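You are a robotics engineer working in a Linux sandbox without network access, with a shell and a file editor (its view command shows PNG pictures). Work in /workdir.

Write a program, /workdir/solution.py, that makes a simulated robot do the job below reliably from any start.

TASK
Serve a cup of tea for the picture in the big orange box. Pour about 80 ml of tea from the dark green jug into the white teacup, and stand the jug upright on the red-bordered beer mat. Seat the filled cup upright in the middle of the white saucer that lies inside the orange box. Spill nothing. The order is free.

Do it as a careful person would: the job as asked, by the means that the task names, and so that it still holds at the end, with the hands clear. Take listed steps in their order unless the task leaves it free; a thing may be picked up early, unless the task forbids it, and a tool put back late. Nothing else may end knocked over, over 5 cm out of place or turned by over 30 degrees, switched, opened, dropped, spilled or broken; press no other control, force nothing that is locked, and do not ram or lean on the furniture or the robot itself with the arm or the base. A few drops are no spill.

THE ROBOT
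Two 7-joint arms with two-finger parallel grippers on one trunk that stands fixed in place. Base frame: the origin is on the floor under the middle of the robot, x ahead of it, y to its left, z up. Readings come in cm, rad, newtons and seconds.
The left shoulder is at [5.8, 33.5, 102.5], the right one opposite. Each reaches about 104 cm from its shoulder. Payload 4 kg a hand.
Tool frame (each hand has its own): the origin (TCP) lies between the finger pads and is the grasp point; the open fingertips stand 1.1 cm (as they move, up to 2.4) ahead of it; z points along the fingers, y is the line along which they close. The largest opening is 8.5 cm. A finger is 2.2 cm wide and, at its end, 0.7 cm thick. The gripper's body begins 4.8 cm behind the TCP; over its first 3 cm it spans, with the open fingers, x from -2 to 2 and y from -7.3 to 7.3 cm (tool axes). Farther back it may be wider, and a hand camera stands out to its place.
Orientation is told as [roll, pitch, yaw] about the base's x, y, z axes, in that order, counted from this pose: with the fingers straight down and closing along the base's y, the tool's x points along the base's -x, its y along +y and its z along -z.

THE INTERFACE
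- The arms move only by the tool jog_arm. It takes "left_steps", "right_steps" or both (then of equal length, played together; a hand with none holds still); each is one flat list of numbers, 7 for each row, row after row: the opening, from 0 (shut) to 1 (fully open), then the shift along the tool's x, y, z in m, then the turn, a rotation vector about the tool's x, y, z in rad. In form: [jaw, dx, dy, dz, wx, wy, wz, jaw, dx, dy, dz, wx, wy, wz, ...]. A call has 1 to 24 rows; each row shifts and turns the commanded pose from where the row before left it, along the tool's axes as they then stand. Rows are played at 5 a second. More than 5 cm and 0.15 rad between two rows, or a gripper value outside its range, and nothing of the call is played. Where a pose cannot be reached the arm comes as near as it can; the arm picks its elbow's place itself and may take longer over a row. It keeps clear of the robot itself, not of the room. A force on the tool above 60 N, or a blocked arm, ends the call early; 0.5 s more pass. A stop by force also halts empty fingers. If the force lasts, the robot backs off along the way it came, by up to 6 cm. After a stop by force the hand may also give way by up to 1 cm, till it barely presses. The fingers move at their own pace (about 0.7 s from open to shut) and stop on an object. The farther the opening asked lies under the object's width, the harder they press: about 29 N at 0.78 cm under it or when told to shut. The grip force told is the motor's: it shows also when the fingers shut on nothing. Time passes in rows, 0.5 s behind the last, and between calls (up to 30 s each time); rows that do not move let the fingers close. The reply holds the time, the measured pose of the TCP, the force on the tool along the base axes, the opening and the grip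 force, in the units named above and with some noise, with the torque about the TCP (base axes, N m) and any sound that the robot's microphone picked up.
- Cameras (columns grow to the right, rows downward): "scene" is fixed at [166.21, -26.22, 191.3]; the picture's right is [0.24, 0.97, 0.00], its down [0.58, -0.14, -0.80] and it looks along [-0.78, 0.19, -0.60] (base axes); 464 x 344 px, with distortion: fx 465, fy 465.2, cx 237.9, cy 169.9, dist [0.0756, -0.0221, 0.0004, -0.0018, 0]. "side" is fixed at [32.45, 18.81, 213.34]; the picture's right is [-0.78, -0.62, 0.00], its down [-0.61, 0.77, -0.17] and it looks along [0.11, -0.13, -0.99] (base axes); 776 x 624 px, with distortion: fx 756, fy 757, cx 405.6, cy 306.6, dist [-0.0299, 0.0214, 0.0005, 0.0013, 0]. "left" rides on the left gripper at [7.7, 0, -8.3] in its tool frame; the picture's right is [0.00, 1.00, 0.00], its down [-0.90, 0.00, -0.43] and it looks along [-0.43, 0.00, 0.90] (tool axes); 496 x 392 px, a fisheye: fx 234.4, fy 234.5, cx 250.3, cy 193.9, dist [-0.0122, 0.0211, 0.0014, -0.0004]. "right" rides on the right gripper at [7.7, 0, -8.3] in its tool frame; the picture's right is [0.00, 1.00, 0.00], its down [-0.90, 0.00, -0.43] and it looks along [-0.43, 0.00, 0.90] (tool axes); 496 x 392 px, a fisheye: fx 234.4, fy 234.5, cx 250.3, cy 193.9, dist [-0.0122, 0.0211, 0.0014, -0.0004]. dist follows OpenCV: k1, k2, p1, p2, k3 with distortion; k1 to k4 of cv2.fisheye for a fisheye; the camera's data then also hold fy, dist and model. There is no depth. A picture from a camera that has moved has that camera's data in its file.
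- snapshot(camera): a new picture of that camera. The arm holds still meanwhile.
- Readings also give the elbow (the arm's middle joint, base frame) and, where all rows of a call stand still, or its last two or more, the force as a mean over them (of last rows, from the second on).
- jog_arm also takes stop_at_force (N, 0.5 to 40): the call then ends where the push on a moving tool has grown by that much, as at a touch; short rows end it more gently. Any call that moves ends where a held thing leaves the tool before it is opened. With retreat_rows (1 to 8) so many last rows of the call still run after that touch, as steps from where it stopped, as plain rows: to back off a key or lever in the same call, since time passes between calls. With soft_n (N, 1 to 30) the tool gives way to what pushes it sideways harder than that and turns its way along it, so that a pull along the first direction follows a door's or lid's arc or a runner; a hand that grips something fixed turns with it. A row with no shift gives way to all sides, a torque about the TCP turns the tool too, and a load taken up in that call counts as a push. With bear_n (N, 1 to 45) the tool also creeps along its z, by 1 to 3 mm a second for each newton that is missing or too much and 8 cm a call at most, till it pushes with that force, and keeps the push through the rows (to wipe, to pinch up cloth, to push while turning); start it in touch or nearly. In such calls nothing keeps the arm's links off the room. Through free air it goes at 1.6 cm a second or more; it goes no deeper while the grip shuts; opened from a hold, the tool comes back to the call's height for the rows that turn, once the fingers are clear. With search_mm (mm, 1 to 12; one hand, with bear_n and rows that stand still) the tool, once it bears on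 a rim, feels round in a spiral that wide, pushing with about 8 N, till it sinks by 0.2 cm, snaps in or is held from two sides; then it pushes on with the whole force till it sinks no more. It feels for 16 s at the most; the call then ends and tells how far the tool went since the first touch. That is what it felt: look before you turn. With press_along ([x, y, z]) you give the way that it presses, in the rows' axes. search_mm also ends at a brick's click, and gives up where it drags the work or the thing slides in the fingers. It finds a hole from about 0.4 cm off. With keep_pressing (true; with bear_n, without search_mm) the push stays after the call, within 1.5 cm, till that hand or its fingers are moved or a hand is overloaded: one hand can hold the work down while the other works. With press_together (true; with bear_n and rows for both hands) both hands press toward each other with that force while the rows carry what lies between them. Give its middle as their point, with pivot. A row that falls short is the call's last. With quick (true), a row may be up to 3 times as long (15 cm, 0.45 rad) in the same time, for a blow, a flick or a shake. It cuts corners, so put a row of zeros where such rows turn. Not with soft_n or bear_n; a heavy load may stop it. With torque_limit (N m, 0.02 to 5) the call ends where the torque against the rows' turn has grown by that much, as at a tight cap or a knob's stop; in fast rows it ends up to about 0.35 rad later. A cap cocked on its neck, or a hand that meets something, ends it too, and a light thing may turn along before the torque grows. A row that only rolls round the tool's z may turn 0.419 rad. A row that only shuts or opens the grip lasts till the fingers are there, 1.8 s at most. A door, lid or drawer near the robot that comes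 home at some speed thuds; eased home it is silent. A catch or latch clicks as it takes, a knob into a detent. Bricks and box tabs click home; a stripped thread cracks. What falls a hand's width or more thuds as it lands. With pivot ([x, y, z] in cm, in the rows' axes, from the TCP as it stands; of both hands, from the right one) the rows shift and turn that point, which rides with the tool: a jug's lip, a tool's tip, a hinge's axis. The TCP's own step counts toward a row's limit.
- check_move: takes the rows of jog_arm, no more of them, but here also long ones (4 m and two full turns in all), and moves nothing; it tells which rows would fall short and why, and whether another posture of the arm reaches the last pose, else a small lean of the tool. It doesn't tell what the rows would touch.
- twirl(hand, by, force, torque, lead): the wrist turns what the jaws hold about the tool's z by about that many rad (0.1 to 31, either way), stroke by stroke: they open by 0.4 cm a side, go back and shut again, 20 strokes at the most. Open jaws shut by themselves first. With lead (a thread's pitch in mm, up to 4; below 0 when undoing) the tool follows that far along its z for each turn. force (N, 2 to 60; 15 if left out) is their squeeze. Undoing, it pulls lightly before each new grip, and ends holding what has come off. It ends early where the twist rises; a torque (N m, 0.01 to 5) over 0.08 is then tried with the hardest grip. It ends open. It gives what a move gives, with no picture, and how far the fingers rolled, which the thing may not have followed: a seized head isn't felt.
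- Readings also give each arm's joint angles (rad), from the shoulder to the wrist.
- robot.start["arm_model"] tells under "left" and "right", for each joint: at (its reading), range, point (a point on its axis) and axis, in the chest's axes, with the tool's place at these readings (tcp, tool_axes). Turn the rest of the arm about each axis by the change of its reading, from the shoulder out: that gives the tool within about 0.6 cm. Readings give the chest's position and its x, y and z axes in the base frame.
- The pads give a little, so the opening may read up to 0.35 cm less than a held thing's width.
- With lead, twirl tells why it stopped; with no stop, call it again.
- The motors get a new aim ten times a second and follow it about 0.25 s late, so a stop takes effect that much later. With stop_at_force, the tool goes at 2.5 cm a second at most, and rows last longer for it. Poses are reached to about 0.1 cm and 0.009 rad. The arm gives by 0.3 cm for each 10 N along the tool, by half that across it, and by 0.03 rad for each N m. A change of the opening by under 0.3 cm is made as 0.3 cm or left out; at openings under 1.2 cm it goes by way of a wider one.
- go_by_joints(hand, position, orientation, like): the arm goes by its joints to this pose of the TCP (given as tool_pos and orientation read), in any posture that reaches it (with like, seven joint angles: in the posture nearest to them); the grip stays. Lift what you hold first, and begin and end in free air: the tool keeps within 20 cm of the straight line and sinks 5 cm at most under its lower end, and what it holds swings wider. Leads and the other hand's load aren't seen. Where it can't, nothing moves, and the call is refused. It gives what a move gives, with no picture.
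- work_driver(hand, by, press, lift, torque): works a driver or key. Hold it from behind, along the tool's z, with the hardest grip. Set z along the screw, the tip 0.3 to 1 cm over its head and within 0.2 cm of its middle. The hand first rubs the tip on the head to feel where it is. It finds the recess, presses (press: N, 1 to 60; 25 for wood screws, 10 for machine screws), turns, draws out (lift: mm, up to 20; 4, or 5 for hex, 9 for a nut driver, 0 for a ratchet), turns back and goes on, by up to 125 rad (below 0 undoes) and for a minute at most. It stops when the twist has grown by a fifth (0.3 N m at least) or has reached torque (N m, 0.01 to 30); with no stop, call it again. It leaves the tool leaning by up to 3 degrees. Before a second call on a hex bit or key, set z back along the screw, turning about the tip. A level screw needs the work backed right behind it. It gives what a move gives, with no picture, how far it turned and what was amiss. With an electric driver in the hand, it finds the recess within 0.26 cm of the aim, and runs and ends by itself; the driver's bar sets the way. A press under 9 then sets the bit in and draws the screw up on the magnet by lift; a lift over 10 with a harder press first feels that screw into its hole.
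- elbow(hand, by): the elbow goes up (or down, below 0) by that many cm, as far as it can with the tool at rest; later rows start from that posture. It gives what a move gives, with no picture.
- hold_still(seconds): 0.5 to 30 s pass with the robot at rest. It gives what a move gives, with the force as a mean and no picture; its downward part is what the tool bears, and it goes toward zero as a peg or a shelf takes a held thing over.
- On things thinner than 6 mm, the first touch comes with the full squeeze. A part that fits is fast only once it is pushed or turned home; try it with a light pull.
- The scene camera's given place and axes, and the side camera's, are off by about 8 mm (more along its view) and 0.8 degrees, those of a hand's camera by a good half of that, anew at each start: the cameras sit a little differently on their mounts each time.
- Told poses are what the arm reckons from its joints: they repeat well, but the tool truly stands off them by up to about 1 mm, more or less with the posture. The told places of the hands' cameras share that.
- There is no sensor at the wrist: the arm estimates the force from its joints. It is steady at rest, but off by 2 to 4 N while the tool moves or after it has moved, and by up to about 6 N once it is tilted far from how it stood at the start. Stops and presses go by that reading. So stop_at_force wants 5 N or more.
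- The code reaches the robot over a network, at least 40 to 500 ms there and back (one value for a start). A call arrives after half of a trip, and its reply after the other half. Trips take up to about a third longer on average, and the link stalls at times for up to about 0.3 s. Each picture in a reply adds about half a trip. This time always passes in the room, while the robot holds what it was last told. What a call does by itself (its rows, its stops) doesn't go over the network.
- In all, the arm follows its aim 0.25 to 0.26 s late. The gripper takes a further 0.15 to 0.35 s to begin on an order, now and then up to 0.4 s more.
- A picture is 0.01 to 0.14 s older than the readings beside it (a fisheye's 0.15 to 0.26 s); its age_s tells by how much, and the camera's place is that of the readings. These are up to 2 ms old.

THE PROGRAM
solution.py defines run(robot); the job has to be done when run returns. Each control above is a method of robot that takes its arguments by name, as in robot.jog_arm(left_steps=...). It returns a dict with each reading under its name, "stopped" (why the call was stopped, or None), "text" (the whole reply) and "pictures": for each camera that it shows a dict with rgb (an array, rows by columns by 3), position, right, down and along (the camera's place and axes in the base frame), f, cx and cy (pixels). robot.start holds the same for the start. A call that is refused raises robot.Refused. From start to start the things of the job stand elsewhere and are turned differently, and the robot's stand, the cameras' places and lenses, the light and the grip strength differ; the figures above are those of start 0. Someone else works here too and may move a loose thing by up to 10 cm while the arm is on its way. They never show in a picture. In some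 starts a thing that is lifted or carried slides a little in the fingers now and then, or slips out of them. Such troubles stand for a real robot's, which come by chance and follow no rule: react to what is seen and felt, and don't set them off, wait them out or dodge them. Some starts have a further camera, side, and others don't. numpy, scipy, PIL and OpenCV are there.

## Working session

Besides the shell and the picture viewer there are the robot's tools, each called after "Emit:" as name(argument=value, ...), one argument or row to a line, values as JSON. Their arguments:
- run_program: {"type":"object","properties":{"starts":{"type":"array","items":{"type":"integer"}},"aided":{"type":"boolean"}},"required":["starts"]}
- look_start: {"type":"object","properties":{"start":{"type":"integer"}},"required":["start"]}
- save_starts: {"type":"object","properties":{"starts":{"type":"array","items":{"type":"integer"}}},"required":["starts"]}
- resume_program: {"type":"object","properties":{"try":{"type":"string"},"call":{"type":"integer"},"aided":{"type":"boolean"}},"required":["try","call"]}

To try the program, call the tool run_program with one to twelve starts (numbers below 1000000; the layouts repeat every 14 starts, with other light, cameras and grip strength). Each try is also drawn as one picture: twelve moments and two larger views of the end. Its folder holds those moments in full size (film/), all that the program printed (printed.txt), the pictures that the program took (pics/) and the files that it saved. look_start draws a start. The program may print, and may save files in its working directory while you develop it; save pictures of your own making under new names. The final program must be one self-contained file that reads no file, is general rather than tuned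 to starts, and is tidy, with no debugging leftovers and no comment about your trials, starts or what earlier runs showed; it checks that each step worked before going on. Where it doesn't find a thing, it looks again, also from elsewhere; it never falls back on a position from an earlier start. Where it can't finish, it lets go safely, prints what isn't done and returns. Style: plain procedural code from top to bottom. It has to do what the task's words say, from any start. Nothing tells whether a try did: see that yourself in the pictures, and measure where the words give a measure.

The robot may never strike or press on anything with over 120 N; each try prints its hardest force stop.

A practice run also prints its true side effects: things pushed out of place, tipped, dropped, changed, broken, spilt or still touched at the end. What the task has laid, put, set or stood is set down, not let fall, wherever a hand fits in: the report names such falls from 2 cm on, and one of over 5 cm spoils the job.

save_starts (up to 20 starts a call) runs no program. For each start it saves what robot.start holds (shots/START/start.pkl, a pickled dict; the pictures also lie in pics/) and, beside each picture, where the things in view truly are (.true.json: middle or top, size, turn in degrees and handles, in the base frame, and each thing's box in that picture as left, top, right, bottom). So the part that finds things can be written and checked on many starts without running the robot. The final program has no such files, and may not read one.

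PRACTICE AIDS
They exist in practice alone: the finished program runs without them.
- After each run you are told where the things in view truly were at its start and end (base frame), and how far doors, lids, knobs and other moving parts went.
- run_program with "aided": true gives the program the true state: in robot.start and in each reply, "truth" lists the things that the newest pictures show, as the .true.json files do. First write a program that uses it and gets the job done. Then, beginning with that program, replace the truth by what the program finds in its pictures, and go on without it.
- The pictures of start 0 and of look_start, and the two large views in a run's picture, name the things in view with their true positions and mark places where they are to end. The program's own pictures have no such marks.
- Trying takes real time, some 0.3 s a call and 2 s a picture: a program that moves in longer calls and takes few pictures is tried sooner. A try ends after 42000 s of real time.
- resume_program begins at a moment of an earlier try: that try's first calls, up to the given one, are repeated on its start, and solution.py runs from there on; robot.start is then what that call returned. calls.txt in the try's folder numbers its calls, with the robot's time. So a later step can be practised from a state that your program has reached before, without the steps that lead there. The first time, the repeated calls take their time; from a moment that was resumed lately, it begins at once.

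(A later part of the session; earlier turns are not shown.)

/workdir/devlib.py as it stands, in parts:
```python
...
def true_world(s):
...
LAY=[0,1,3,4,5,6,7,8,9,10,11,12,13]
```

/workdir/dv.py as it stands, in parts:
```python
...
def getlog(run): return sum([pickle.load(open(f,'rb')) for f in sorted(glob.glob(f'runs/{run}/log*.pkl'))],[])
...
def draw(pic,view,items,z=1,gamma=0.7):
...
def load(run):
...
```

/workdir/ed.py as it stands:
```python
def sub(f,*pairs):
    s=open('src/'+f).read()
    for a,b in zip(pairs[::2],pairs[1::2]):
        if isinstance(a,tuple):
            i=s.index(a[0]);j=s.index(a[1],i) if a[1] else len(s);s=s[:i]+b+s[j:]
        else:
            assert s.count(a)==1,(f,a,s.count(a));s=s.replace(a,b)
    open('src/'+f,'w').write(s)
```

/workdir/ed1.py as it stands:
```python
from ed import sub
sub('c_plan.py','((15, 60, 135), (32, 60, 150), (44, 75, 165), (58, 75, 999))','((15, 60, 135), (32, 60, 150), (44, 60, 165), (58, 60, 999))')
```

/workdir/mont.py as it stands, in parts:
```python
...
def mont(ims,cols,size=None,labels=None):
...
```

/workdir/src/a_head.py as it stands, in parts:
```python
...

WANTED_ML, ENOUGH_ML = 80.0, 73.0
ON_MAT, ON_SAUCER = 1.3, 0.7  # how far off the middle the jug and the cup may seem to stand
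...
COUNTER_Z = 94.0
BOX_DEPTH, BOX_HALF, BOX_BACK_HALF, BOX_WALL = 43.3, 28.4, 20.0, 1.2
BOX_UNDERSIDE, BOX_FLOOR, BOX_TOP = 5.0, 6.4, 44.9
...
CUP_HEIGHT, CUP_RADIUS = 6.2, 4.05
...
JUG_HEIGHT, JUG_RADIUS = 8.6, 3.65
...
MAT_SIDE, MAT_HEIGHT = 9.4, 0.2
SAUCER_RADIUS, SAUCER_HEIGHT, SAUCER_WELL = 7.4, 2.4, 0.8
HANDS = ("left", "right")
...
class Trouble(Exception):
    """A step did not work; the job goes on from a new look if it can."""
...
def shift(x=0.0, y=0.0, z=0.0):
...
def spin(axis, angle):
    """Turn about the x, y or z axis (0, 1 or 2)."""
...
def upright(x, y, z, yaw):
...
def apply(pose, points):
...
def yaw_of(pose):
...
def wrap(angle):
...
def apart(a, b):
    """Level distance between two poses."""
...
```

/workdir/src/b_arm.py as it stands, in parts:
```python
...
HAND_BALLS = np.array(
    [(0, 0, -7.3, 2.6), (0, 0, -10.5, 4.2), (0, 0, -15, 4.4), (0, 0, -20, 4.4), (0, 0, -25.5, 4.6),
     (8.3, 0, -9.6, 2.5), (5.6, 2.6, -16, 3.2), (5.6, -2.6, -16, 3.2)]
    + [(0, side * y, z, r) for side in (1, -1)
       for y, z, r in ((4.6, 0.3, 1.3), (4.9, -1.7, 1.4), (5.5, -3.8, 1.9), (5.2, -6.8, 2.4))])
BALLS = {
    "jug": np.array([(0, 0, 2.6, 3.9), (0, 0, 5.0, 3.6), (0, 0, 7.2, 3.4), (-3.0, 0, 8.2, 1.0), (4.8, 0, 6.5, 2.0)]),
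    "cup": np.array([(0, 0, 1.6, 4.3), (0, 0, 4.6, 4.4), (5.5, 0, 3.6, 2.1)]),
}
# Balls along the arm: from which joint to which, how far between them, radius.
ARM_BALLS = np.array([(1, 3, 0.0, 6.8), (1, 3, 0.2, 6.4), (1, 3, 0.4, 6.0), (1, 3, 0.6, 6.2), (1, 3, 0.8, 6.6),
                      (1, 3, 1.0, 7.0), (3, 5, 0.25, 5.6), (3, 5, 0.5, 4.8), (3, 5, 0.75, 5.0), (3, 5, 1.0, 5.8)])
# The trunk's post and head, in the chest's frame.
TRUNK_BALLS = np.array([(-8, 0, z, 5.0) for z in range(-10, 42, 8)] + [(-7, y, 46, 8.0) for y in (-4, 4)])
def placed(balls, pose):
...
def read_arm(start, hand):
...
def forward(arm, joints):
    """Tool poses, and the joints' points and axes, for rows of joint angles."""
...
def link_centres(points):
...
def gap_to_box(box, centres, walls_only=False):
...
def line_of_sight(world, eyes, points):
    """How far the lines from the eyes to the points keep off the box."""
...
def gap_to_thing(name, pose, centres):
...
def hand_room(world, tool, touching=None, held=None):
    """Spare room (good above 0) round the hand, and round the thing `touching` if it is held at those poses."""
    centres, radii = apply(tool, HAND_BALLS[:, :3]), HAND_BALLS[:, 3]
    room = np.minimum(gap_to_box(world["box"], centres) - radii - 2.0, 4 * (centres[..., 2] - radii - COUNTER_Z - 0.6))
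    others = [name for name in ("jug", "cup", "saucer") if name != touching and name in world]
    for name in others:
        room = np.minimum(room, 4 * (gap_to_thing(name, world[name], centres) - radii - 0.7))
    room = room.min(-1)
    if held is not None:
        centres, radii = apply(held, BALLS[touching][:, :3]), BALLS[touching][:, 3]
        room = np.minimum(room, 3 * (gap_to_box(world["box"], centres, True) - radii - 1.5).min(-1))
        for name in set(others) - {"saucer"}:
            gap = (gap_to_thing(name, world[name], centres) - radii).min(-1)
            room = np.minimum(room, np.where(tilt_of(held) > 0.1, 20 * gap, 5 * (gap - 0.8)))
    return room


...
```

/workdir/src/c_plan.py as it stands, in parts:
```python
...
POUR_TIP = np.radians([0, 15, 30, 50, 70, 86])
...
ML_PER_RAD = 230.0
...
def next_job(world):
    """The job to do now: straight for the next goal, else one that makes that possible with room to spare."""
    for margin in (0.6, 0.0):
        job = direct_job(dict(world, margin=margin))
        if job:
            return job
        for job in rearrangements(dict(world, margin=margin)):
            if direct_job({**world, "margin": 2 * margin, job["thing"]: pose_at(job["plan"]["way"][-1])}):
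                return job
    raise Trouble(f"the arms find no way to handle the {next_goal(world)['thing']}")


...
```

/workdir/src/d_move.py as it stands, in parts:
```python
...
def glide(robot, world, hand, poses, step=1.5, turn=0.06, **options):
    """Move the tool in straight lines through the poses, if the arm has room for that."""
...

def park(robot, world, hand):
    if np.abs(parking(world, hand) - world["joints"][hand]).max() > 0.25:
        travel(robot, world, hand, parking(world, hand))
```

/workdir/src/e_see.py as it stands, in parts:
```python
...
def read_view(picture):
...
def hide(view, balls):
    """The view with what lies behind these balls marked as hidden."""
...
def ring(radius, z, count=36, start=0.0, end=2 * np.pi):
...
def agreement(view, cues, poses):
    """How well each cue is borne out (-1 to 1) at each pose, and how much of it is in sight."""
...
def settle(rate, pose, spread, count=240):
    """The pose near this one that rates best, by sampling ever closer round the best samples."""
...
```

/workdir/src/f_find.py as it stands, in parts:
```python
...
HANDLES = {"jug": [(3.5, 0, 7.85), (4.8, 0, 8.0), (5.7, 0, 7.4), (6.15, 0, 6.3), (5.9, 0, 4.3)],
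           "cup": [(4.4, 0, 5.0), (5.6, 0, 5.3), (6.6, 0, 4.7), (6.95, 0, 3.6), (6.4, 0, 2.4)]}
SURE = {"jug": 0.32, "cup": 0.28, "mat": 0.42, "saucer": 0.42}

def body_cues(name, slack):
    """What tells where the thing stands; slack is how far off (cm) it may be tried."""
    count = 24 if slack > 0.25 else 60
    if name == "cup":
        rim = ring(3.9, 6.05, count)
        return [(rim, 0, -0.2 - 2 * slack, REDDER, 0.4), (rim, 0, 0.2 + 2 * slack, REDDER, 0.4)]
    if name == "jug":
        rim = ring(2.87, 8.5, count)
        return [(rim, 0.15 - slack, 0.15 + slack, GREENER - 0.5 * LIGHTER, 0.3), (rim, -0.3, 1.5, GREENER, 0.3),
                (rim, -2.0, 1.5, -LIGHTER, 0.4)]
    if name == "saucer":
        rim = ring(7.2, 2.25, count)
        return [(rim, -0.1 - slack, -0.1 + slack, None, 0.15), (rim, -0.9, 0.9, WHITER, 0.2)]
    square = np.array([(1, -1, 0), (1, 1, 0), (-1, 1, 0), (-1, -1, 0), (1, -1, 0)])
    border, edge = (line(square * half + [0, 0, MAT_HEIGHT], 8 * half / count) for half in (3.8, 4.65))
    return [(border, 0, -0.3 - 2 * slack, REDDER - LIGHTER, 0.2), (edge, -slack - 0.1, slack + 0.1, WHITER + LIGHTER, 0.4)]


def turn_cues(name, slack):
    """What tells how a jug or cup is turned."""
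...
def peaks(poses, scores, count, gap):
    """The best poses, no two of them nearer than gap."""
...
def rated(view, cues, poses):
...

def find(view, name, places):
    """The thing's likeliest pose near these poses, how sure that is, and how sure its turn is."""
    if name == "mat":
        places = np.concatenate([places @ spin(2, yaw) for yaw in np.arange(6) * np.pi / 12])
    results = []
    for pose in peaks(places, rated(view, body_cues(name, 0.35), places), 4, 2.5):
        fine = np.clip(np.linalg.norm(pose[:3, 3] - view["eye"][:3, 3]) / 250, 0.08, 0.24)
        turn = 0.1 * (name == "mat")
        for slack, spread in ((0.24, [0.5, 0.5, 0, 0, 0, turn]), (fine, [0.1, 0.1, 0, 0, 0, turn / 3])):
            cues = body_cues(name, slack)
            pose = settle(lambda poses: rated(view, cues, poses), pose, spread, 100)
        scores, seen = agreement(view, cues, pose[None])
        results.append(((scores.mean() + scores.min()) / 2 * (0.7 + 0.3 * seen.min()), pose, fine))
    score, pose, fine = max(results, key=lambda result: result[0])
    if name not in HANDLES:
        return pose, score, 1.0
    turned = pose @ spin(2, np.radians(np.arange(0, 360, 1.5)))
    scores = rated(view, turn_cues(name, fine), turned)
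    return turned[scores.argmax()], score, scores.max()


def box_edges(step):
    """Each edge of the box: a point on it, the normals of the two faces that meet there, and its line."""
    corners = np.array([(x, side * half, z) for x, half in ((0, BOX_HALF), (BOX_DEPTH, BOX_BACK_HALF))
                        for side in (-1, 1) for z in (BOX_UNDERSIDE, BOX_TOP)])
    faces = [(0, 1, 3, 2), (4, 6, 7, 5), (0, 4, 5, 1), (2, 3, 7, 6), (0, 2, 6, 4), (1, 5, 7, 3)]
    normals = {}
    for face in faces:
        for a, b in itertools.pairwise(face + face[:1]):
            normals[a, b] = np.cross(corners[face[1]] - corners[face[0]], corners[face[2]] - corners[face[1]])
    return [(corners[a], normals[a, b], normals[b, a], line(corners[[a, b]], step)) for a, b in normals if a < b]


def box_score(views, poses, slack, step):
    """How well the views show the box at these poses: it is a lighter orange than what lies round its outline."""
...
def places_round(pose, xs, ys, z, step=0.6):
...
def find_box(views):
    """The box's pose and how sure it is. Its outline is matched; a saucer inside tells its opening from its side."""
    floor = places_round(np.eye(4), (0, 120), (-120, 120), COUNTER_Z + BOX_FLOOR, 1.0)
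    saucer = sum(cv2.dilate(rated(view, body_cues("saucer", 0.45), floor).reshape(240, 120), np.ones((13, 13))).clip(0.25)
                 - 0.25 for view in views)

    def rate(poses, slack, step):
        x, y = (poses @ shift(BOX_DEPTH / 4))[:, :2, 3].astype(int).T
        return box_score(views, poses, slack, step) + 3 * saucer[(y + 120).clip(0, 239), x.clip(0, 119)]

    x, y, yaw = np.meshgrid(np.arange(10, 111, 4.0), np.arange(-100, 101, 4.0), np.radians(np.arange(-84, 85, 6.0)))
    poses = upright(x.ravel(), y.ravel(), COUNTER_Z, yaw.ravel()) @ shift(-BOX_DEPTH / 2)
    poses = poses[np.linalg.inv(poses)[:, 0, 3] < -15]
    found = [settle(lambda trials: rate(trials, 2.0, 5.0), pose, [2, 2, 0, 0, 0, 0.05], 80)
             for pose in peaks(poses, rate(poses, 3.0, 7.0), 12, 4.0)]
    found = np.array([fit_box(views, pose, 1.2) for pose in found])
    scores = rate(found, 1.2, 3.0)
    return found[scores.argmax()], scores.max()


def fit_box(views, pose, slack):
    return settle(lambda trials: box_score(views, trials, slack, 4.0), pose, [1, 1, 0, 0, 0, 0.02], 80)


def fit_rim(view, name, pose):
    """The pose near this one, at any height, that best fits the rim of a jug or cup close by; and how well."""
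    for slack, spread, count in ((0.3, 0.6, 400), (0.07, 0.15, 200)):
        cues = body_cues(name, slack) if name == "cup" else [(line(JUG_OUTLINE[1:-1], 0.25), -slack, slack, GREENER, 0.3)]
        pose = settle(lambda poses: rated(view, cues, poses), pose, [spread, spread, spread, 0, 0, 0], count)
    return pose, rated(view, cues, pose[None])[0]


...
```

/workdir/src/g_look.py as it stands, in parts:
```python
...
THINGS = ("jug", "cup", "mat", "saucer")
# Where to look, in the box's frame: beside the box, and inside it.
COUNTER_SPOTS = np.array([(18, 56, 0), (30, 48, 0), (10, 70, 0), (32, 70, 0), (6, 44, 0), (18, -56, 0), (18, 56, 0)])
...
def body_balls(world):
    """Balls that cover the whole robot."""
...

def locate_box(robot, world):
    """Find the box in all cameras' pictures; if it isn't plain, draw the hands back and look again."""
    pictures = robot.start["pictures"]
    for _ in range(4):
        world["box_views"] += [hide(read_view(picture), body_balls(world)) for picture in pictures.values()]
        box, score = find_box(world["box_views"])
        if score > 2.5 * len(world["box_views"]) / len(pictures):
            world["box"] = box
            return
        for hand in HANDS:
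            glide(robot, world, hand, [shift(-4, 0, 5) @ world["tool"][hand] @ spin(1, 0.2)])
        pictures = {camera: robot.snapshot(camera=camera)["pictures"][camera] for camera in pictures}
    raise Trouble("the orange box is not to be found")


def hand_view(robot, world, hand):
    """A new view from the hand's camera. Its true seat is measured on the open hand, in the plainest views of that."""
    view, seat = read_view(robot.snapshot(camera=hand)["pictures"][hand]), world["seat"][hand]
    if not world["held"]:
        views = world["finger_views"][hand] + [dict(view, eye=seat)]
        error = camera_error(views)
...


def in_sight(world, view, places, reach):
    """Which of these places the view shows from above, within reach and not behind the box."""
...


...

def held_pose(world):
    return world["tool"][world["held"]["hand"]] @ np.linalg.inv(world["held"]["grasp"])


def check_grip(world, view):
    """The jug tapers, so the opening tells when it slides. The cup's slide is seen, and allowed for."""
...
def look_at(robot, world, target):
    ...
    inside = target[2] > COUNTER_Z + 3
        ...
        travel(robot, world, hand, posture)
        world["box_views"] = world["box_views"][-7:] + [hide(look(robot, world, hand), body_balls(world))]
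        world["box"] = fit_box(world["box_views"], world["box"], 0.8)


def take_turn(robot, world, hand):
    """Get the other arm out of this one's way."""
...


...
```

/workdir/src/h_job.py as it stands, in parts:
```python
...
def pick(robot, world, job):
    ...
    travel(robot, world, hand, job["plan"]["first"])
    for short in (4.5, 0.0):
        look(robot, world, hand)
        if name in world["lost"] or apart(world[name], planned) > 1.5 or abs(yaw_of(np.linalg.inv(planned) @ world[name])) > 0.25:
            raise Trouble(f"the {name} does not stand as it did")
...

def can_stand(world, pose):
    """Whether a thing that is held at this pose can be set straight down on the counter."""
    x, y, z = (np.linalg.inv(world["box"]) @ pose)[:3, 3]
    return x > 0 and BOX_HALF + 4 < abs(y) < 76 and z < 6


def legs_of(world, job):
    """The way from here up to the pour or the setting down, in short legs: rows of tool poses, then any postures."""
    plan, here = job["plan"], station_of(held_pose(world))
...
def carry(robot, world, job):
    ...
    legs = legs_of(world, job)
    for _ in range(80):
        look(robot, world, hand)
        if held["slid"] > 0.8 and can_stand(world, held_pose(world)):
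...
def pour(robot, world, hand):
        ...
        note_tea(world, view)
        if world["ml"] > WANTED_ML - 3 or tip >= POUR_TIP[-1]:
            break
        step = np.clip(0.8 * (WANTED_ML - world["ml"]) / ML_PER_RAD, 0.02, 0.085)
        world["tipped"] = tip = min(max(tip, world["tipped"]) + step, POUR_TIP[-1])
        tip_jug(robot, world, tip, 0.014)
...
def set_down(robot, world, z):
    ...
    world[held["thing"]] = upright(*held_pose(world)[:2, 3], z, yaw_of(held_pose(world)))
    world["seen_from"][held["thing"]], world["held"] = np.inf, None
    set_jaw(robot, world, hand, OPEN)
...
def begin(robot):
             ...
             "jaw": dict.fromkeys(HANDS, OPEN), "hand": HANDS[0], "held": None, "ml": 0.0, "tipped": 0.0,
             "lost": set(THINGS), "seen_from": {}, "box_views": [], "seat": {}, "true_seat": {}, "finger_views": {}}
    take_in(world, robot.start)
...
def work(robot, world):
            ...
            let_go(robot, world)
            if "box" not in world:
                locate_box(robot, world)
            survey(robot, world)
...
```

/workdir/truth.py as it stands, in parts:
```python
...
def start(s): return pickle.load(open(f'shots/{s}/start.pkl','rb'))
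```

View /workdir/shots/1/pics/000_scene.png

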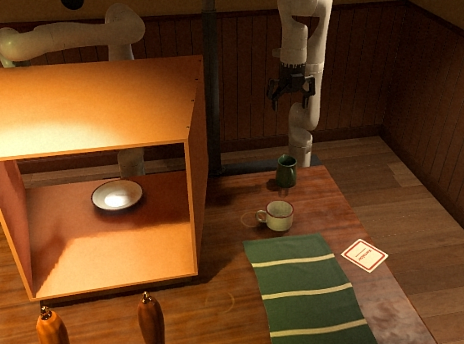

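```bash
cd /workdir && export OMP_NUM_THREADS=1 && cat > q11.py <<'E'
exec(open('dv.py').read())
for s in LAY+[15,29]:
    w=true_world(s);o=''
    for h in HANDS:
        tool,pts,_=forward(w['arms'][h],w['joints'][h][None]);g=(gap_to_box(w['box'],apply(tool,HAND_BALLS[:,:3]))-HAND_BALLS[:,3]).min();l=(gap_to_box(w['box'],link_centres(pts))-ARM_BALLS[:,3])[0]
        o+=' | %s tcp %s hand %.1f upper %.1f fore %.1f sh %s'%(h[0],apply(np.linalg.inv(w['box']),tool[:,:3,3])[0].round(),g,l[:6].min(),l[6:].min(),apply(np.linalg.inv(w['box']),pts[0,1:2])[0,:2].round())
    print(s,o)
E
python q11.py
```

```text
0  | l tcp [-21.  93.  27.] hand 61.0 upper 50.7 fore 53.8 sh [-45.  67.] | r tcp [-15.  21.  27.] hand 11.0 upper 33.5 fore 14.6 sh [-44.   1.]
1  | l tcp [ 2. 55. 27.] hand 18.9 upper 40.5 fore 23.8 sh [-24.  69.] | r tcp [ -3. -20.  19.] hand -1.9 upper 10.2 fore -0.2 sh [-24.   2.]
3  | l tcp [ 5. 56. 27.] hand 21.9 upper 40.9 fore 25.9 sh [-13.  74.] | r tcp [-38.   4.  27.] hand 33.1 upper 39.3 fore 34.3 sh [-59.  27.]
4  | l tcp [-12.  67.  27.] hand 32.3 upper 50.0 fore 36.6 sh [-60.  70.] | r tcp [ 5. 39. 27.] hand 2.4 upper 6.9 fore 8.5 sh [-13.  22.]
5  | l tcp [-14. 102.  27.] hand 67.6 upper 56.6 fore 60.0 sh [-40.  79.] | r tcp [-11.  32.  27.] hand 6.7 upper 29.1 fore 11.5 sh [-39.  12.]
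6  | l tcp [-8. 50. 33.] hand 18.6 upper 36.1 fore 23.9 sh [-17.  68.] | r tcp [-16.  25.  27.] hand 9.7 upper 37.4 fore 14.9 sh [-65.  21.]
7  | l tcp [-12.  92.  27.] hand 57.2 upper 44.1 fore 48.3 sh [-35.  65.] | r tcp [-5. 19. 27.] hand 1.0 upper 23.5 fore 8.5 sh [-34.  -1.]
8  | l tcp [ 8. 51. 27.] hand 17.6 upper 29.5 fore 22.0 sh [-18.  60.] | r tcp [-16.  17.  27.] hand 11.4 upper 37.5 fore 15.0 sh [-65.  12.]
9  | l tcp [-8. 27. 27.] hand 2.3 upper 17.3 fore 9.7 sh [-17.  45.] | r tcp [-16.   3.  27.] hand 11.6 upper 37.6 fore 15.0 sh [-65.  -2.]
10  | l tcp [-20.  91.  31.] hand 58.5 upper 46.5 fore 50.2 sh [-41.  63.] | r tcp [-10.  24.  27.] hand 5.3 upper 25.2 fore 10.7 sh [-40.  -3.]
11  | l tcp [-0. 51. 30.] hand 15.1 upper 39.7 fore 21.8 sh [-28.  68.] | r tcp [ -6. -21.  19.] hand 1.9 upper 22.0 fore 2.4 sh [-29.   2.]
12  | l tcp [12. 87. 27.] hand 53.9 upper 30.8 fore 37.4 sh [-13.  64.] | r tcp [-12.  20.  27.] hand 6.6 upper 33.8 fore 12.0 sh [-60.  16.]
13  | l tcp [-9. 65. 27.] hand 30.0 upper 47.9 fore 34.7 sh [-59.  73.] | r tcp [ 5. 42. 31.] hand 5.2 upper 6.7 fore 11.9 sh [-13.  25.]
15  | l tcp [ 4. 51. 27.] hand 16.0 upper 38.4 fore 21.4 sh [-24.  69.] | r tcp [ -3. -20.  19.] hand -1.8 upper 8.6 fore -0.1 sh [-24.   2.]
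29  | l tcp [ 1. 56. 29.] hand 19.9 upper 40.6 fore 25.7 sh [-24.  69.] | r tcp [ -3. -20.  19.] hand -2.0 upper 7.4 fore -0.2 sh [-25.   3.]
```

```bash
cd /workdir && export OMP_NUM_THREADS=1 && cp -r src src_bak2
cat > ed2.py <<'E'
from ed import sub
sub('b_arm.py',
 ('ARM_BALLS = ','# The trunk'),'''ARM_BALLS = np.array([(1, 3, 0.0, 6.8), (1, 3, 0.2, 6.8), (1, 3, 0.4, 6.8), (1, 3, 0.6, 7.2), (1, 3, 0.8, 7.9),
                      (1, 3, 1.0, 7.9), (3, 5, 0.25, 6.0), (3, 5, 0.5, 5.2), (3, 5, 0.75, 5.2), (3, 5, 1.0, 5.8)])
''',
 '''            gap = (gap_to_thing(name, world[name], centres) - radii).min(-1)
''','''            gap = (gap_to_thing(name, world[name], centres) - radii).min(-1)
            gap += np.maximum(1 - apart(held, world[touching]) / 3, 0)  # it may be drawn out from a tight spot
''')
sub('d_move.py','def park(','''def draw_back(robot, world, hand):
    """Draw a hand that is close to the box straight away from it, by the way on which it gets clear soonest."""
    way, heading = np.meshgrid(np.arange(13.0), np.arange(16) * np.pi / 8)
    tools = shift(way * np.cos(heading), way * np.sin(heading)) @ world["tool"][hand]
    gaps = gap_to_box(world["box"], apply(tools, HAND_BALLS[:, :3])) - HAND_BALLS[:, 3]
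    lack = np.square(np.minimum(gaps - 6, 0)).sum(-1)
    best = lack.sum(1).argmin()
    if lack[best, 0] > 0:
        glide(robot, world, hand, [tools[best, lack[best].argmin()]], step=0.8)


def park(''')
sub('f_find.py',
 'SURE = {"jug": 0.32, "cup": 0.28, "mat": 0.42, "saucer": 0.42}','SURE = {"jug": 0.36, "cup": 0.28, "mat": 0.45, "saucer": 0.52}',
 ('        return [(rim, 0.15 - slack','    if name == "saucer"'),'''        return [(rim, 0.15 - slack, 0.15 + slack, GREENER - 0.5 * LIGHTER, 0.3), (rim, -0.3, 1.5, GREENER - 0.5 * LIGHTER, 0.3),
                (rim, 0, -0.25 - 2 * slack, LIGHTER + 0.5 * GREENER, 0.25), (rim, -2.0, 1.5, -LIGHTER, 0.4)]
''',
 ('def find(view','def box_edges'),'''def sharpness(view, pose):
    """How fine a step (cm) the view shows at that pose."""
    return np.clip(np.linalg.norm(pose[:3, 3] - view["eye"][:3, 3]) / 250, 0.08, 0.24)


def find(view, name, places):
    """The thing's likeliest pose near these poses, and how sure that is."""
    if name == "mat":
        places = np.concatenate([places @ spin(2, yaw) for yaw in np.arange(6) * np.pi / 12])
    results, turn = [], 0.1 * (name == "mat")
    for pose in peaks(places, rated(view, body_cues(name, 0.35), places), 4, 2.5):
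        for slack, spread in ((0.24, [0.5, 0.5, 0, 0, 0, turn]), (sharpness(view, pose), [0.1, 0.1, 0, 0, 0, turn / 3])):
            cues = body_cues(name, slack)
            pose = settle(lambda poses: rated(view, cues, poses), pose, spread, 100)
        scores, seen = agreement(view, cues, pose[None])
        results.append((pose, (scores.mean() + scores.min()) / 2 * (0.7 + 0.3 * seen.min())))
    return max(results, key=lambda result: result[1])


def find_turn(view, name, pose, known):
    """The jug's or cup's pose, turned as its handle shows. A known yaw gives way only to plain evidence."""
    turns = np.radians(np.arange(-180, 180, 1.5))
    scores = rated(view, turn_cues(name, sharpness(view, pose)), pose @ spin(2, turns))
    best = np.argmax(scores + 0.12 * known * (np.abs(turns) < 0.3))
    return pose if known and scores[best] < 0.3 else pose @ spin(2, turns[best])


''',
 'fit_box(views, pose, 1.2) for pose in found','fit_box(views, pose) for pose in found',
 ('def fit_box','def fit_rim'),'''def fit_box(views, pose):
    """The box's pose near this one. Each view counts by how far off its camera may be."""
    def rate(poses):
        return sum(box_score([view], poses, view["slack"], 4.0) / np.sqrt(view["slack"]) for view in views)

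    return settle(rate, pose, [1, 1, 0, 0, 0, 0.02], 80)


''')
sub('g_look.py',
 '# Where to look','''# The height of each thing's rim, and how steeply (the sine) a view must come down on it to be of use.
RIMS = {"jug": (JUG_HEIGHT, 0.6), "cup": (CUP_HEIGHT, 0.5), "mat": (MAT_HEIGHT, 0.45), "saucer": (SAUCER_HEIGHT, 0.45)}
# Where to look''',
 ('def locate_box','def hand_view'),'''def room_view(robot, world, camera):
    """A new view from any camera, at the place that is told for it, with the robot itself hidden."""
    view = hide(read_view(robot.snapshot(camera=camera)["pictures"][camera]), body_balls(world))
    return dict(view, slack=1.2 if camera in HANDS else 2.0)


def locate_box(robot, world):
    """Find the box in all cameras' pictures, or else draw the hands back and look again; get the hands clear of it."""
    for _ in range(4):
        views = {camera: room_view(robot, world, camera) for camera in world["cameras"]}
        box, score = find_box(list(views.values()))
        if score > 2.5:
            world.update(box=box, box_views=list(views.values()), watch=(views["scene"], fit_box([dict(views["scene"], slack=1.0)], box)))
            world["lost"].discard("box")
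            for hand in HANDS:
                draw_back(robot, world, hand)
            return
        for hand in HANDS:
            glide(robot, world, hand, [shift(-3) @ world["tool"][hand]], step=0.5, stop_at_force=6)
    raise Trouble("the orange box is not to be found")


def check_box(robot, world):
    """The box stands loose. It has moved if its outline is no longer where the fixed camera saw it."""
    (first, box), now = world["watch"], room_view(robot, world, "scene")
    depth = np.minimum(first["depth"], now["depth"])
    before, after = (box_score([dict(view, depth=depth)], box[None], 1.0, 2.0)[0] for view in (first, now))
    if after < 0.6 * before - 0.1:
        world["lost"] |= {"box", "saucer"}
        raise Trouble("the box has been moved")


''',
 ('def in_sight','def held_pose'),'''def doubt_of(view, name, places):
    """How poorly the view tells about the thing at these places: the farther and the flatter, the worse."""
    offset = view["eye"][:3, 3] - places[..., :3, 3] - [0, 0, RIMS[name][0]]
    distance = np.linalg.norm(offset, axis=-1)
    return np.where(offset[..., 2] > RIMS[name][1] * distance, distance ** 2 / np.maximum(offset[..., 2], 1), np.inf)


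def in_sight(world, view, name, places, doubt):
    """At which of these places the view would show the thing with less than that doubt, and not behind the box."""
    points = places[:, :3, 3] + [0, 0, 2]
    return (doubt_of(view, name, places) < doubt) & (line_of_sight(world, view["eye"][:3, 3], points) > 0.8)


def plain_to_see(world, view, name):
    """Whether the view would show all of the thing well if it still stood where it did."""
    outline = world[name] @ shift(*body_cues(name, 0.35)[0][0][0].T * [[1], [1], [0]])
    seen = agreement(view, body_cues(name, 0.35), world[name][None])[1]
    return seen.min() > 0.9 and in_sight(world, view, name, outline, 55).all()


def search_areas(world, name, gone):
    """Where the thing may stand, and how sure a find there must be: where it stood, round there, and if lost, anywhere."""
    if name in world:
        for half, sure in ((1.3, 0.8 * SURE[name]), (13, SURE[name] + 0.1 * (not gone))):
            yield places_round(world[name], (-half, half), (-half, half), world[name][2, 3]), sure
    if name in world["lost"] and name != "saucer":
        yield places_round(world["box"], (-4, 52), (-96, 96), COUNTER_Z), SURE[name] + 0.04
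    if name in world["lost"] and name in ("cup", "saucer"):
        yield places_round(world["box"], (3, 36), (-20, 20), COUNTER_Z + BOX_FLOOR + SAUCER_WELL * (name == "cup")), SURE[name]


def note_thing(world, view, name):
    """Bring a thing's pose up to date from a view; if it should be plain to see and isn't, it counts as lost."""
    lost = name in world["lost"]
    gone, pose, margin = lost or plain_to_see(world, view, name), None, 0.0
    for places, sure in search_areas(world, name, gone):
        places = places[in_sight(world, view, name, places, 80 if lost else 60)]
        if len(places) and margin < 0.15:
            found, score = find(view, name, places)
            if score - sure > margin and doubt_of(view, name, found) < 85:
                pose, margin = found, score - sure
    if pose is None:
        world["lost"] |= {name} if gone else set()
        return
    doubt = doubt_of(view, name, pose)
    if lost or doubt < world["doubt"][name] + 10 or apart(pose, world[name]) > 0.6 + doubt / 25:
        if name in HANDLES:
            pose = find_turn(view, name, upright(*pose[:3, 3], yaw_of(world.get(name, pose))), name in world)
        world[name], world["doubt"][name] = pose, doubt
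        world["lost"].discard(name)


def note_things(world, view):
    """Look for all things but the held one. The robot and what it holds hide them; jug and cup hide the mat."""
    held = world["held"] and world["held"]["thing"]
    balls = [body_balls(world)] + [placed(BALLS[held], held_pose(world)) for _ in BALLS.keys() & {held}]
    for name in THINGS:
        if name == "mat":
            balls += [placed(BALLS[tall], world[tall]) for tall in BALLS.keys() - world["lost"] - {held}]
        if name != held:
            note_thing(world, hide(view, np.concatenate(balls)), name)


def look(robot, world, hand):
    view = hand_view(robot, world, hand)
    if world["held"]:
        check_grip(world, view)
    note_things(world, view)
    return view


def look_round(robot, world, hand):
    """Look at the things and at the box. A view from the empty hand also helps to place the box."""
    check_box(robot, world)
    view = look(robot, world, hand)
    if not world["held"]:
        world["box_views"].append(dict(hide(view, body_balls(world)), slack=0.4))
        world["box"] = fit_box(world["box_views"], world["box"])


''',
 ('        world["box_views"] = world["box_views"][-7:]','def take_turn'),'''        look_round(robot, world, hand)


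''')
sub('a_head.py','WANTED_ML, ENOUGH_ML = 80.0, 73.0','WANTED_ML, ENOUGH_ML, AFTERFLOW_ML = 80.0, 73.0, 4.0')
sub('h_job.py',
 '''    for short in (4.5, 0.0):
        look(robot, world, hand)
''','''    for short, glance in ((4.5, look_round), (0.0, look)):
        glance(robot, world, hand)
''',
 ('def can_stand','def legs_of'),'''def can_stand(world, pose):
    """Whether a thing that is held at this pose can be set straight down: beside the box, where the counter is known to be."""
    (x, y, z), *seen = (np.linalg.inv(world["box"]) @ [pose, world["jug"], world["cup"], world["mat"]])[:, :3, 3]
    mat_free = apart(pose, world["mat"]) > 11
    return x > 0 and BOX_HALF + 4 < abs(y) < max(63, *np.abs(seen)[:, 1]) and z < 6 and mat_free


''',
 '''    for _ in range(80):
        look(robot, world, hand)''','''    for _ in range(80):
        look_round(robot, world, hand)''',
 ('        if world["ml"] > WANTED_ML - 3','        world["tipped"] = tip ='),'''        lacking = WANTED_ML - AFTERFLOW_ML - world["ml"]
        if lacking < 3 or tip >= POUR_TIP[-1]:
            break
        step = np.clip(0.7 * lacking / ML_PER_RAD, 0.015, 0.13)
''',
 'world["seen_from"][held["thing"]]','world["doubt"][held["thing"]]',
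 '''"lost": set(THINGS), "seen_from": {}, "box_views": [], "seat": {}, "true_seat": {}, "finger_views": {}}''',
 '''"lost": {"box", *THINGS}, "doubt": {}, "cameras": list(robot.start["pictures"]),
             "seat": {}, "true_seat": {}, "finger_views": {}}''',
 '''            if "box" not in world:
''','''            if "box" in world["lost"]:
''')
sub('c_plan.py','''    raise Trouble(f"the arms find no way''','''    world["lost"] |= {"jug", "cup"}
    raise Trouble(f"the arms find no way''')
E
python ed2.py && cat v6.py | head -20; grep -n "look(robot, world, hand)" src/h_job.py
```

```text
exec(open('dv.py').read())
for s in map(int,sys.argv[1:]):
    d=start(s);W=true_things(truth(s));arms={h:read_arm(d,h) for h in HANDS};V={}
    for c,p in d['pictures'].items():
        V[c]=read_view(p);hide(V[c],robot_balls(d,arms))
    t=time.time();o=[]
    def err(P): D=np.linalg.inv(W['box'])@P@shift(0,28);return np.array([D[0,3],D[1,3]-28,np.degrees(yaw_of(D))])
    for cams in (('scene','left','right','side'),('scene','left','right')):
        res=find_box([V[c] for c in cams if c in V]);sc,sa,P=res[0]
        wrong=max([r[:2] for r in res if abs(err(r[2])).max()>6],default=(0,0))
        o.append('%.2f %.2f (%.2f %.2f) %-18s'%(sc,sa,*wrong,err(P).round(1)))
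    print(s,*o,(W['box']@shift(21))[:2,3].round(),'%.1f'%(time.time()-t))
24:    look(robot, world, hand)
95:        view = look(robot, world, hand)
109:    note_tea(world, look(robot, world, hand))
142:    look(robot, world, hand)
```

```bash
cd /workdir && export OMP_NUM_THREADS=1 && cat > ed3.py <<'E'
from ed import sub
sub('h_job.py','''    mat_free = apart(pose, world["mat"]) > 11
''','',' and z < 6 and mat_free',' and z < 6')
sub('g_look.py',('# The height of each','# Where to look'),'''# Each thing's rim: its radius, its height, and how steeply (the sine) a view must come down on it to be of use.
RIMS = {"jug": (JUG_RADIUS, JUG_HEIGHT, 0.6), "cup": (CUP_RADIUS, CUP_HEIGHT, 0.5),
        "mat": (MAT_SIDE / 2, MAT_HEIGHT, 0.45), "saucer": (SAUCER_RADIUS, SAUCER_HEIGHT, 0.45)}
''',
('    offset = view["eye"][:3, 3] - places','def in_sight'),'''    _, height, steep = RIMS[name]
    offset = view["eye"][:3, 3] - places[..., :3, 3] - [0, 0, height]
    distance = np.linalg.norm(offset, axis=-1)
    return np.where(offset[..., 2] > steep * distance, distance ** 2 / np.maximum(offset[..., 2], 1), np.inf)


''',
'''shift(*body_cues(name, 0.35)[0][0][0].T * [[1], [1], [0]])''','''shift(*ring(RIMS[name][0], 0.0, 8)[0].T)''')
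E
python ed3.py; cat > r1.py <<'E'
# replay note_things on logs: r1.py RUNS
exec(open('dv.py').read())
for run in sys.argv[1:]:
    M={};prev=None;E={n:[] for n in THINGS};arms={h:read_arm(getlog(run)[0][3],h) for h in HANDS};t0=time.time();S=load(run)
    for i,tag,v,p,w,a,W in S:
        if 'box' not in w or 'fisheye'!=p.get('model'): continue
        u=dict(w,arms=arms);u.update(M);u.setdefault('doubt',{})
        if prev is not None:
            u['lost']=set(M['lost'])|(w['lost']-prev['lost'])
            hp=(prev['held'] or {}).get('thing')
            if hp and not w['held']: u[hp]=w[hp];u['doubt'][hp]=np.inf;u['lost'].add(hp)
        b={n:u.get(n) for n in THINGS};l0=set(u['lost']);note_things(u,v);held=(w['held'] or {}).get('thing')
        for n in THINGS:
            if n==held or n not in W: continue
            if n in u and u[n] is not b[n]:
                e=apart(u[n],W[n]);y=abs(np.degrees(wrap(yaw_of(u[n])-yaw_of(W[n])))) if n in BALLS else 0;E[n].append(e)
                if e>.9 or y>12: print('  ',i,tag,n,'err %.1f yaw %.0f doubt %.0f'%(e,y,u['doubt'][n]))
            if n in u['lost'] and (n not in l0 or n not in a['lost'] and n in w['lost']): print('  ',i,tag,n,'LOST' if n not in l0 else 'not found','doubt %.0f'%doubt_of(v,n,W[n]))
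        M={k:u[k] for k in (*THINGS,'lost','doubt') if k in u};prev=a
    print(run,{n:(len(e),float(np.round(np.median(e),2))) for n,e in E.items() if e},'%.1f s/look'%((time.time()-t0)/len(S)),flush=True)
E
(python r1.py 017_start1 017_start3 017_start4 017_start6 017_start8 > /tmp/o1 & python r1.py 017_start9 017_start11 017_start19 017_start26 >/tmp/o2; wait; cat /tmp/o1 /tmp/o2)
```

```text
017_start1 {'jug': (9, 0.18), 'cup': (10, 0.25), 'mat': (2, 0.14), 'saucer': (1, 0.43)} 0.5 s/look
   10 survey/look_at cup not found doubt 43
017_start3 {'jug': (4, 0.17), 'cup': (21, 0.22), 'mat': (7, 0.38), 'saucer': (1, 0.59)} 0.4 s/look
   72 carry cup err 1.1 yaw 1 doubt 37
   146 carry saucer err 1.2 yaw 0 doubt 46
   148 carry saucer err 1.2 yaw 0 doubt 36
017_start4 {'jug': (7, 0.19), 'cup': (16, 0.27), 'mat': (6, 0.51), 'saucer': (5, 0.85)} 0.4 s/look
   10 survey/look_at jug err 0.5 yaw 118 doubt 48
   98 pour cup err 0.5 yaw 18 doubt 13
   167 pick jug err 3.2 yaw 1 doubt 23
017_start6 {'jug': (8, 0.17), 'cup': (27, 0.22), 'mat': (30, 0.2), 'saucer': (4, 0.3)} 0.4 s/look
017_start8 {'jug': (7, 0.23), 'cup': (24, 0.36), 'mat': (3, 0.26), 'saucer': (5, 0.52)} 0.5 s/look
   112 pour cup err 0.1 yaw 122 doubt 12
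   115 pour cup err 0.1 yaw 122 doubt 12
   119 pour cup err 0.2 yaw 122 doubt 16
   120 carry cup err 0.2 yaw 122 doubt 16
017_start9 {'jug': (8, 0.17), 'cup': (29, 0.1), 'mat': (10, 0.22), 'saucer': (5, 0.31)} 0.4 s/look
   9 survey/look_at cup not found doubt 44
   140 survey/look_at jug err 2.0 yaw 2 doubt 33
017_start11 {'jug': (5, 0.21), 'cup': (25, 0.22), 'mat': (11, 0.16), 'saucer': (4, 0.11)} 0.5 s/look
017_start19 {'jug': (8, 0.15), 'cup': (25, 0.21), 'mat': (15, 0.4), 'saucer': (4, 0.59)} 0.3 s/look
017_start26 {'jug': (13, 0.1), 'cup': (20, 0.38), 'mat': (17, 0.23), 'saucer': (4, 0.35)} 0.4 s/look
```

```bash
cd /workdir && export OMP_NUM_THREADS=1 && cat > r2.py <<'E'
# r2.py run:idx:name ...  local find at the true place, drawn
exec(open('dv.py').read())
ims=[];lab=[]
for s in sys.argv[1:]:
    run,i,n=s.split(':');run=run if '_' in run else '017_start'+run
    i,tag,v,p,w,a,W=next(x for x in load(run) if x[0]==int(i));w=dict(w,arms={h:read_arm(getlog(run)[0][3],h) for h in HANDS});t=W[n]
    u=hide(v,body_balls(w));pose,sc=find(u,n,places_round(t,(-1.3,1.3),(-1.3,1.3),t[2,3]))
    ts=rated(u,turn_cues(n,sharpness(u,pose)),upright(*pose[:3,3],yaw_of(t))@spin(2,np.radians(np.arange(0,360,1.5)))) if n in BALLS else np.zeros(9)
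    print(s,'sc %.2f err %.1f'%(sc,apart(pose,t)),agreement(u,body_cues(n,.15),pose[None]),'los %.1f'%line_of_sight(w,v['eye'][:3,3],t[None,:3,3]+[0,0,2])[0],'turn %.2f at %.0f, true %.2f'%(ts.max(),ts.argmax()*1.5,max(ts[:4].max(),ts[-4:].max())))
    ims.append(draw(p,v,[(body_cues(n,.3)[:1],t,(0,255,255))]+([(turn_cues(n,.1)[:1],t@spin(2,np.radians(ts.argmax()*1.5)),(255,0,255))] if n in BALLS else [])));lab.append(s)
cv2.imwrite('my/a.png',mont(ims,3,labels=lab))
E
python r2.py 3:10:cup 11:9:cup 6:10:jug 6:167:jug 9:112:cup 11:140:jug
```

```text
3:10:cup sc 0.31 err 0.4 (array([[0.4 , 0.24]]), array([[1., 1.]])) los 14.5 turn 0.43 at 2, true 0.43
11:9:cup sc 0.32 err 0.3 (array([[0.35, 0.28]]), array([[1., 1.]])) los 13.9 turn 0.42 at 0, true 0.42
6:10:jug sc 0.60 err 0.5 (array([[0.5 , 0.74, 0.79, 0.79]]), array([[0.87, 0.8 , 0.92, 0.8 ]])) los 31.4 turn 0.20 at 118, true 0.19
6:167:jug sc 0.31 err 3.3 (array([[0.35, 0.56, 0.39, 0.45]]), array([[0.6 , 0.58, 0.6 , 0.57]])) los 31.2 turn 0.14 at 116, true 0.09
9:112:cup sc 0.57 err 0.1 (array([[0.57, 0.62]]), array([[1.  , 0.92]])) los 11.5 turn 0.36 at 238, true 0.20
11:140:jug sc 0.39 err 2.0 (array([[0.26, 0.48, 0.59, 0.71]]), array([[1., 1., 1., 1.]])) los 13.8 turn 0.17 at 84, true 0.11
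```

View /workdir/my/a.png

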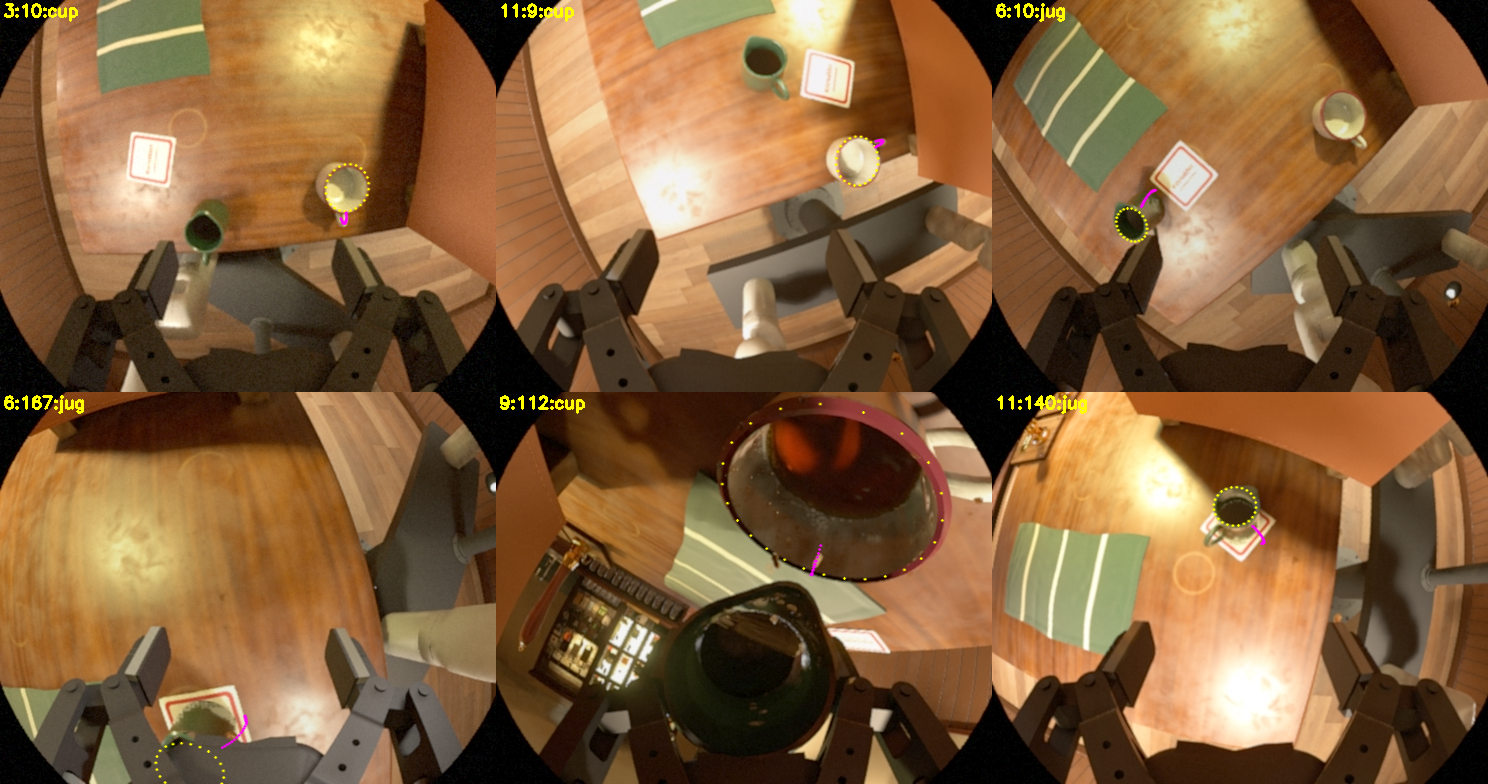

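```bash
cd /workdir && export OMP_NUM_THREADS=1 && cat > ed4.py <<'E'
from ed import sub
sub('f_find.py','"cup": 0.28','"cup": 0.24','(0.7 + 0.3 * seen.min())','(0.3 + 0.7 * seen.min())',
('    scores = rated(view, turn_cues','def box_edges'),'''    scores, seen = np.mean(agreement(view, turn_cues(name, sharpness(view, pose)), pose @ spin(2, turns)), 2)
    best = np.argmax(scores + known * (np.abs(turns) < 0.3) * (0.4 - 0.28 * seen[len(turns) // 2]))
    return pose if known and scores[best] < 0.3 else pose @ spin(2, turns[best])


''')
E
python ed4.py; cat > r3.py <<'E'
exec(open('dv.py').read())
i,tag,v,p,w,a,W=next(x for x in load('017_start11') if x[0]==140);t=W['jug']
pose,sc=find(v,'jug',places_round(t,(-1.3,1.3),(-1.3,1.3),t[2,3]))
P=places_round(t,(-1.3,1.3),(-1.3,1.3),t[2,3],.1)
for s in (.35,.24,.13):
    A=agreement(v,body_cues('jug',s),P)[0];near=apart(P,t)<.6;k=np.argmax(A.mean(1)-9*~near);print(s,A[k],A[k].mean(),apart(P[k],t),agreement(v,body_cues('jug',s),pose[None])[0])
im=draw(p,v,[(body_cues('jug',.3)[:1],t,(0,255,255)),(body_cues('jug',.3)[:1],pose,(255,0,255))],5);cv2.imwrite('my/a.png',im[350:900,950:1500])
E
python r3.py
```

```text
0.35 [0.26 0.54 0.71 0.59] 0.5277706384658813 0.4472135954999584 [[0.42 0.49 0.57 0.71]]
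0.24 [0.31 0.56 0.42 0.58] 0.4668889567255974 0.3999999999999996 [[0.34 0.48 0.62 0.71]]
0.13 [0.27 0.57 0.36 0.55] 0.43858499079942703 0.30000000000000127 [[0.24 0.48 0.57 0.71]]
```

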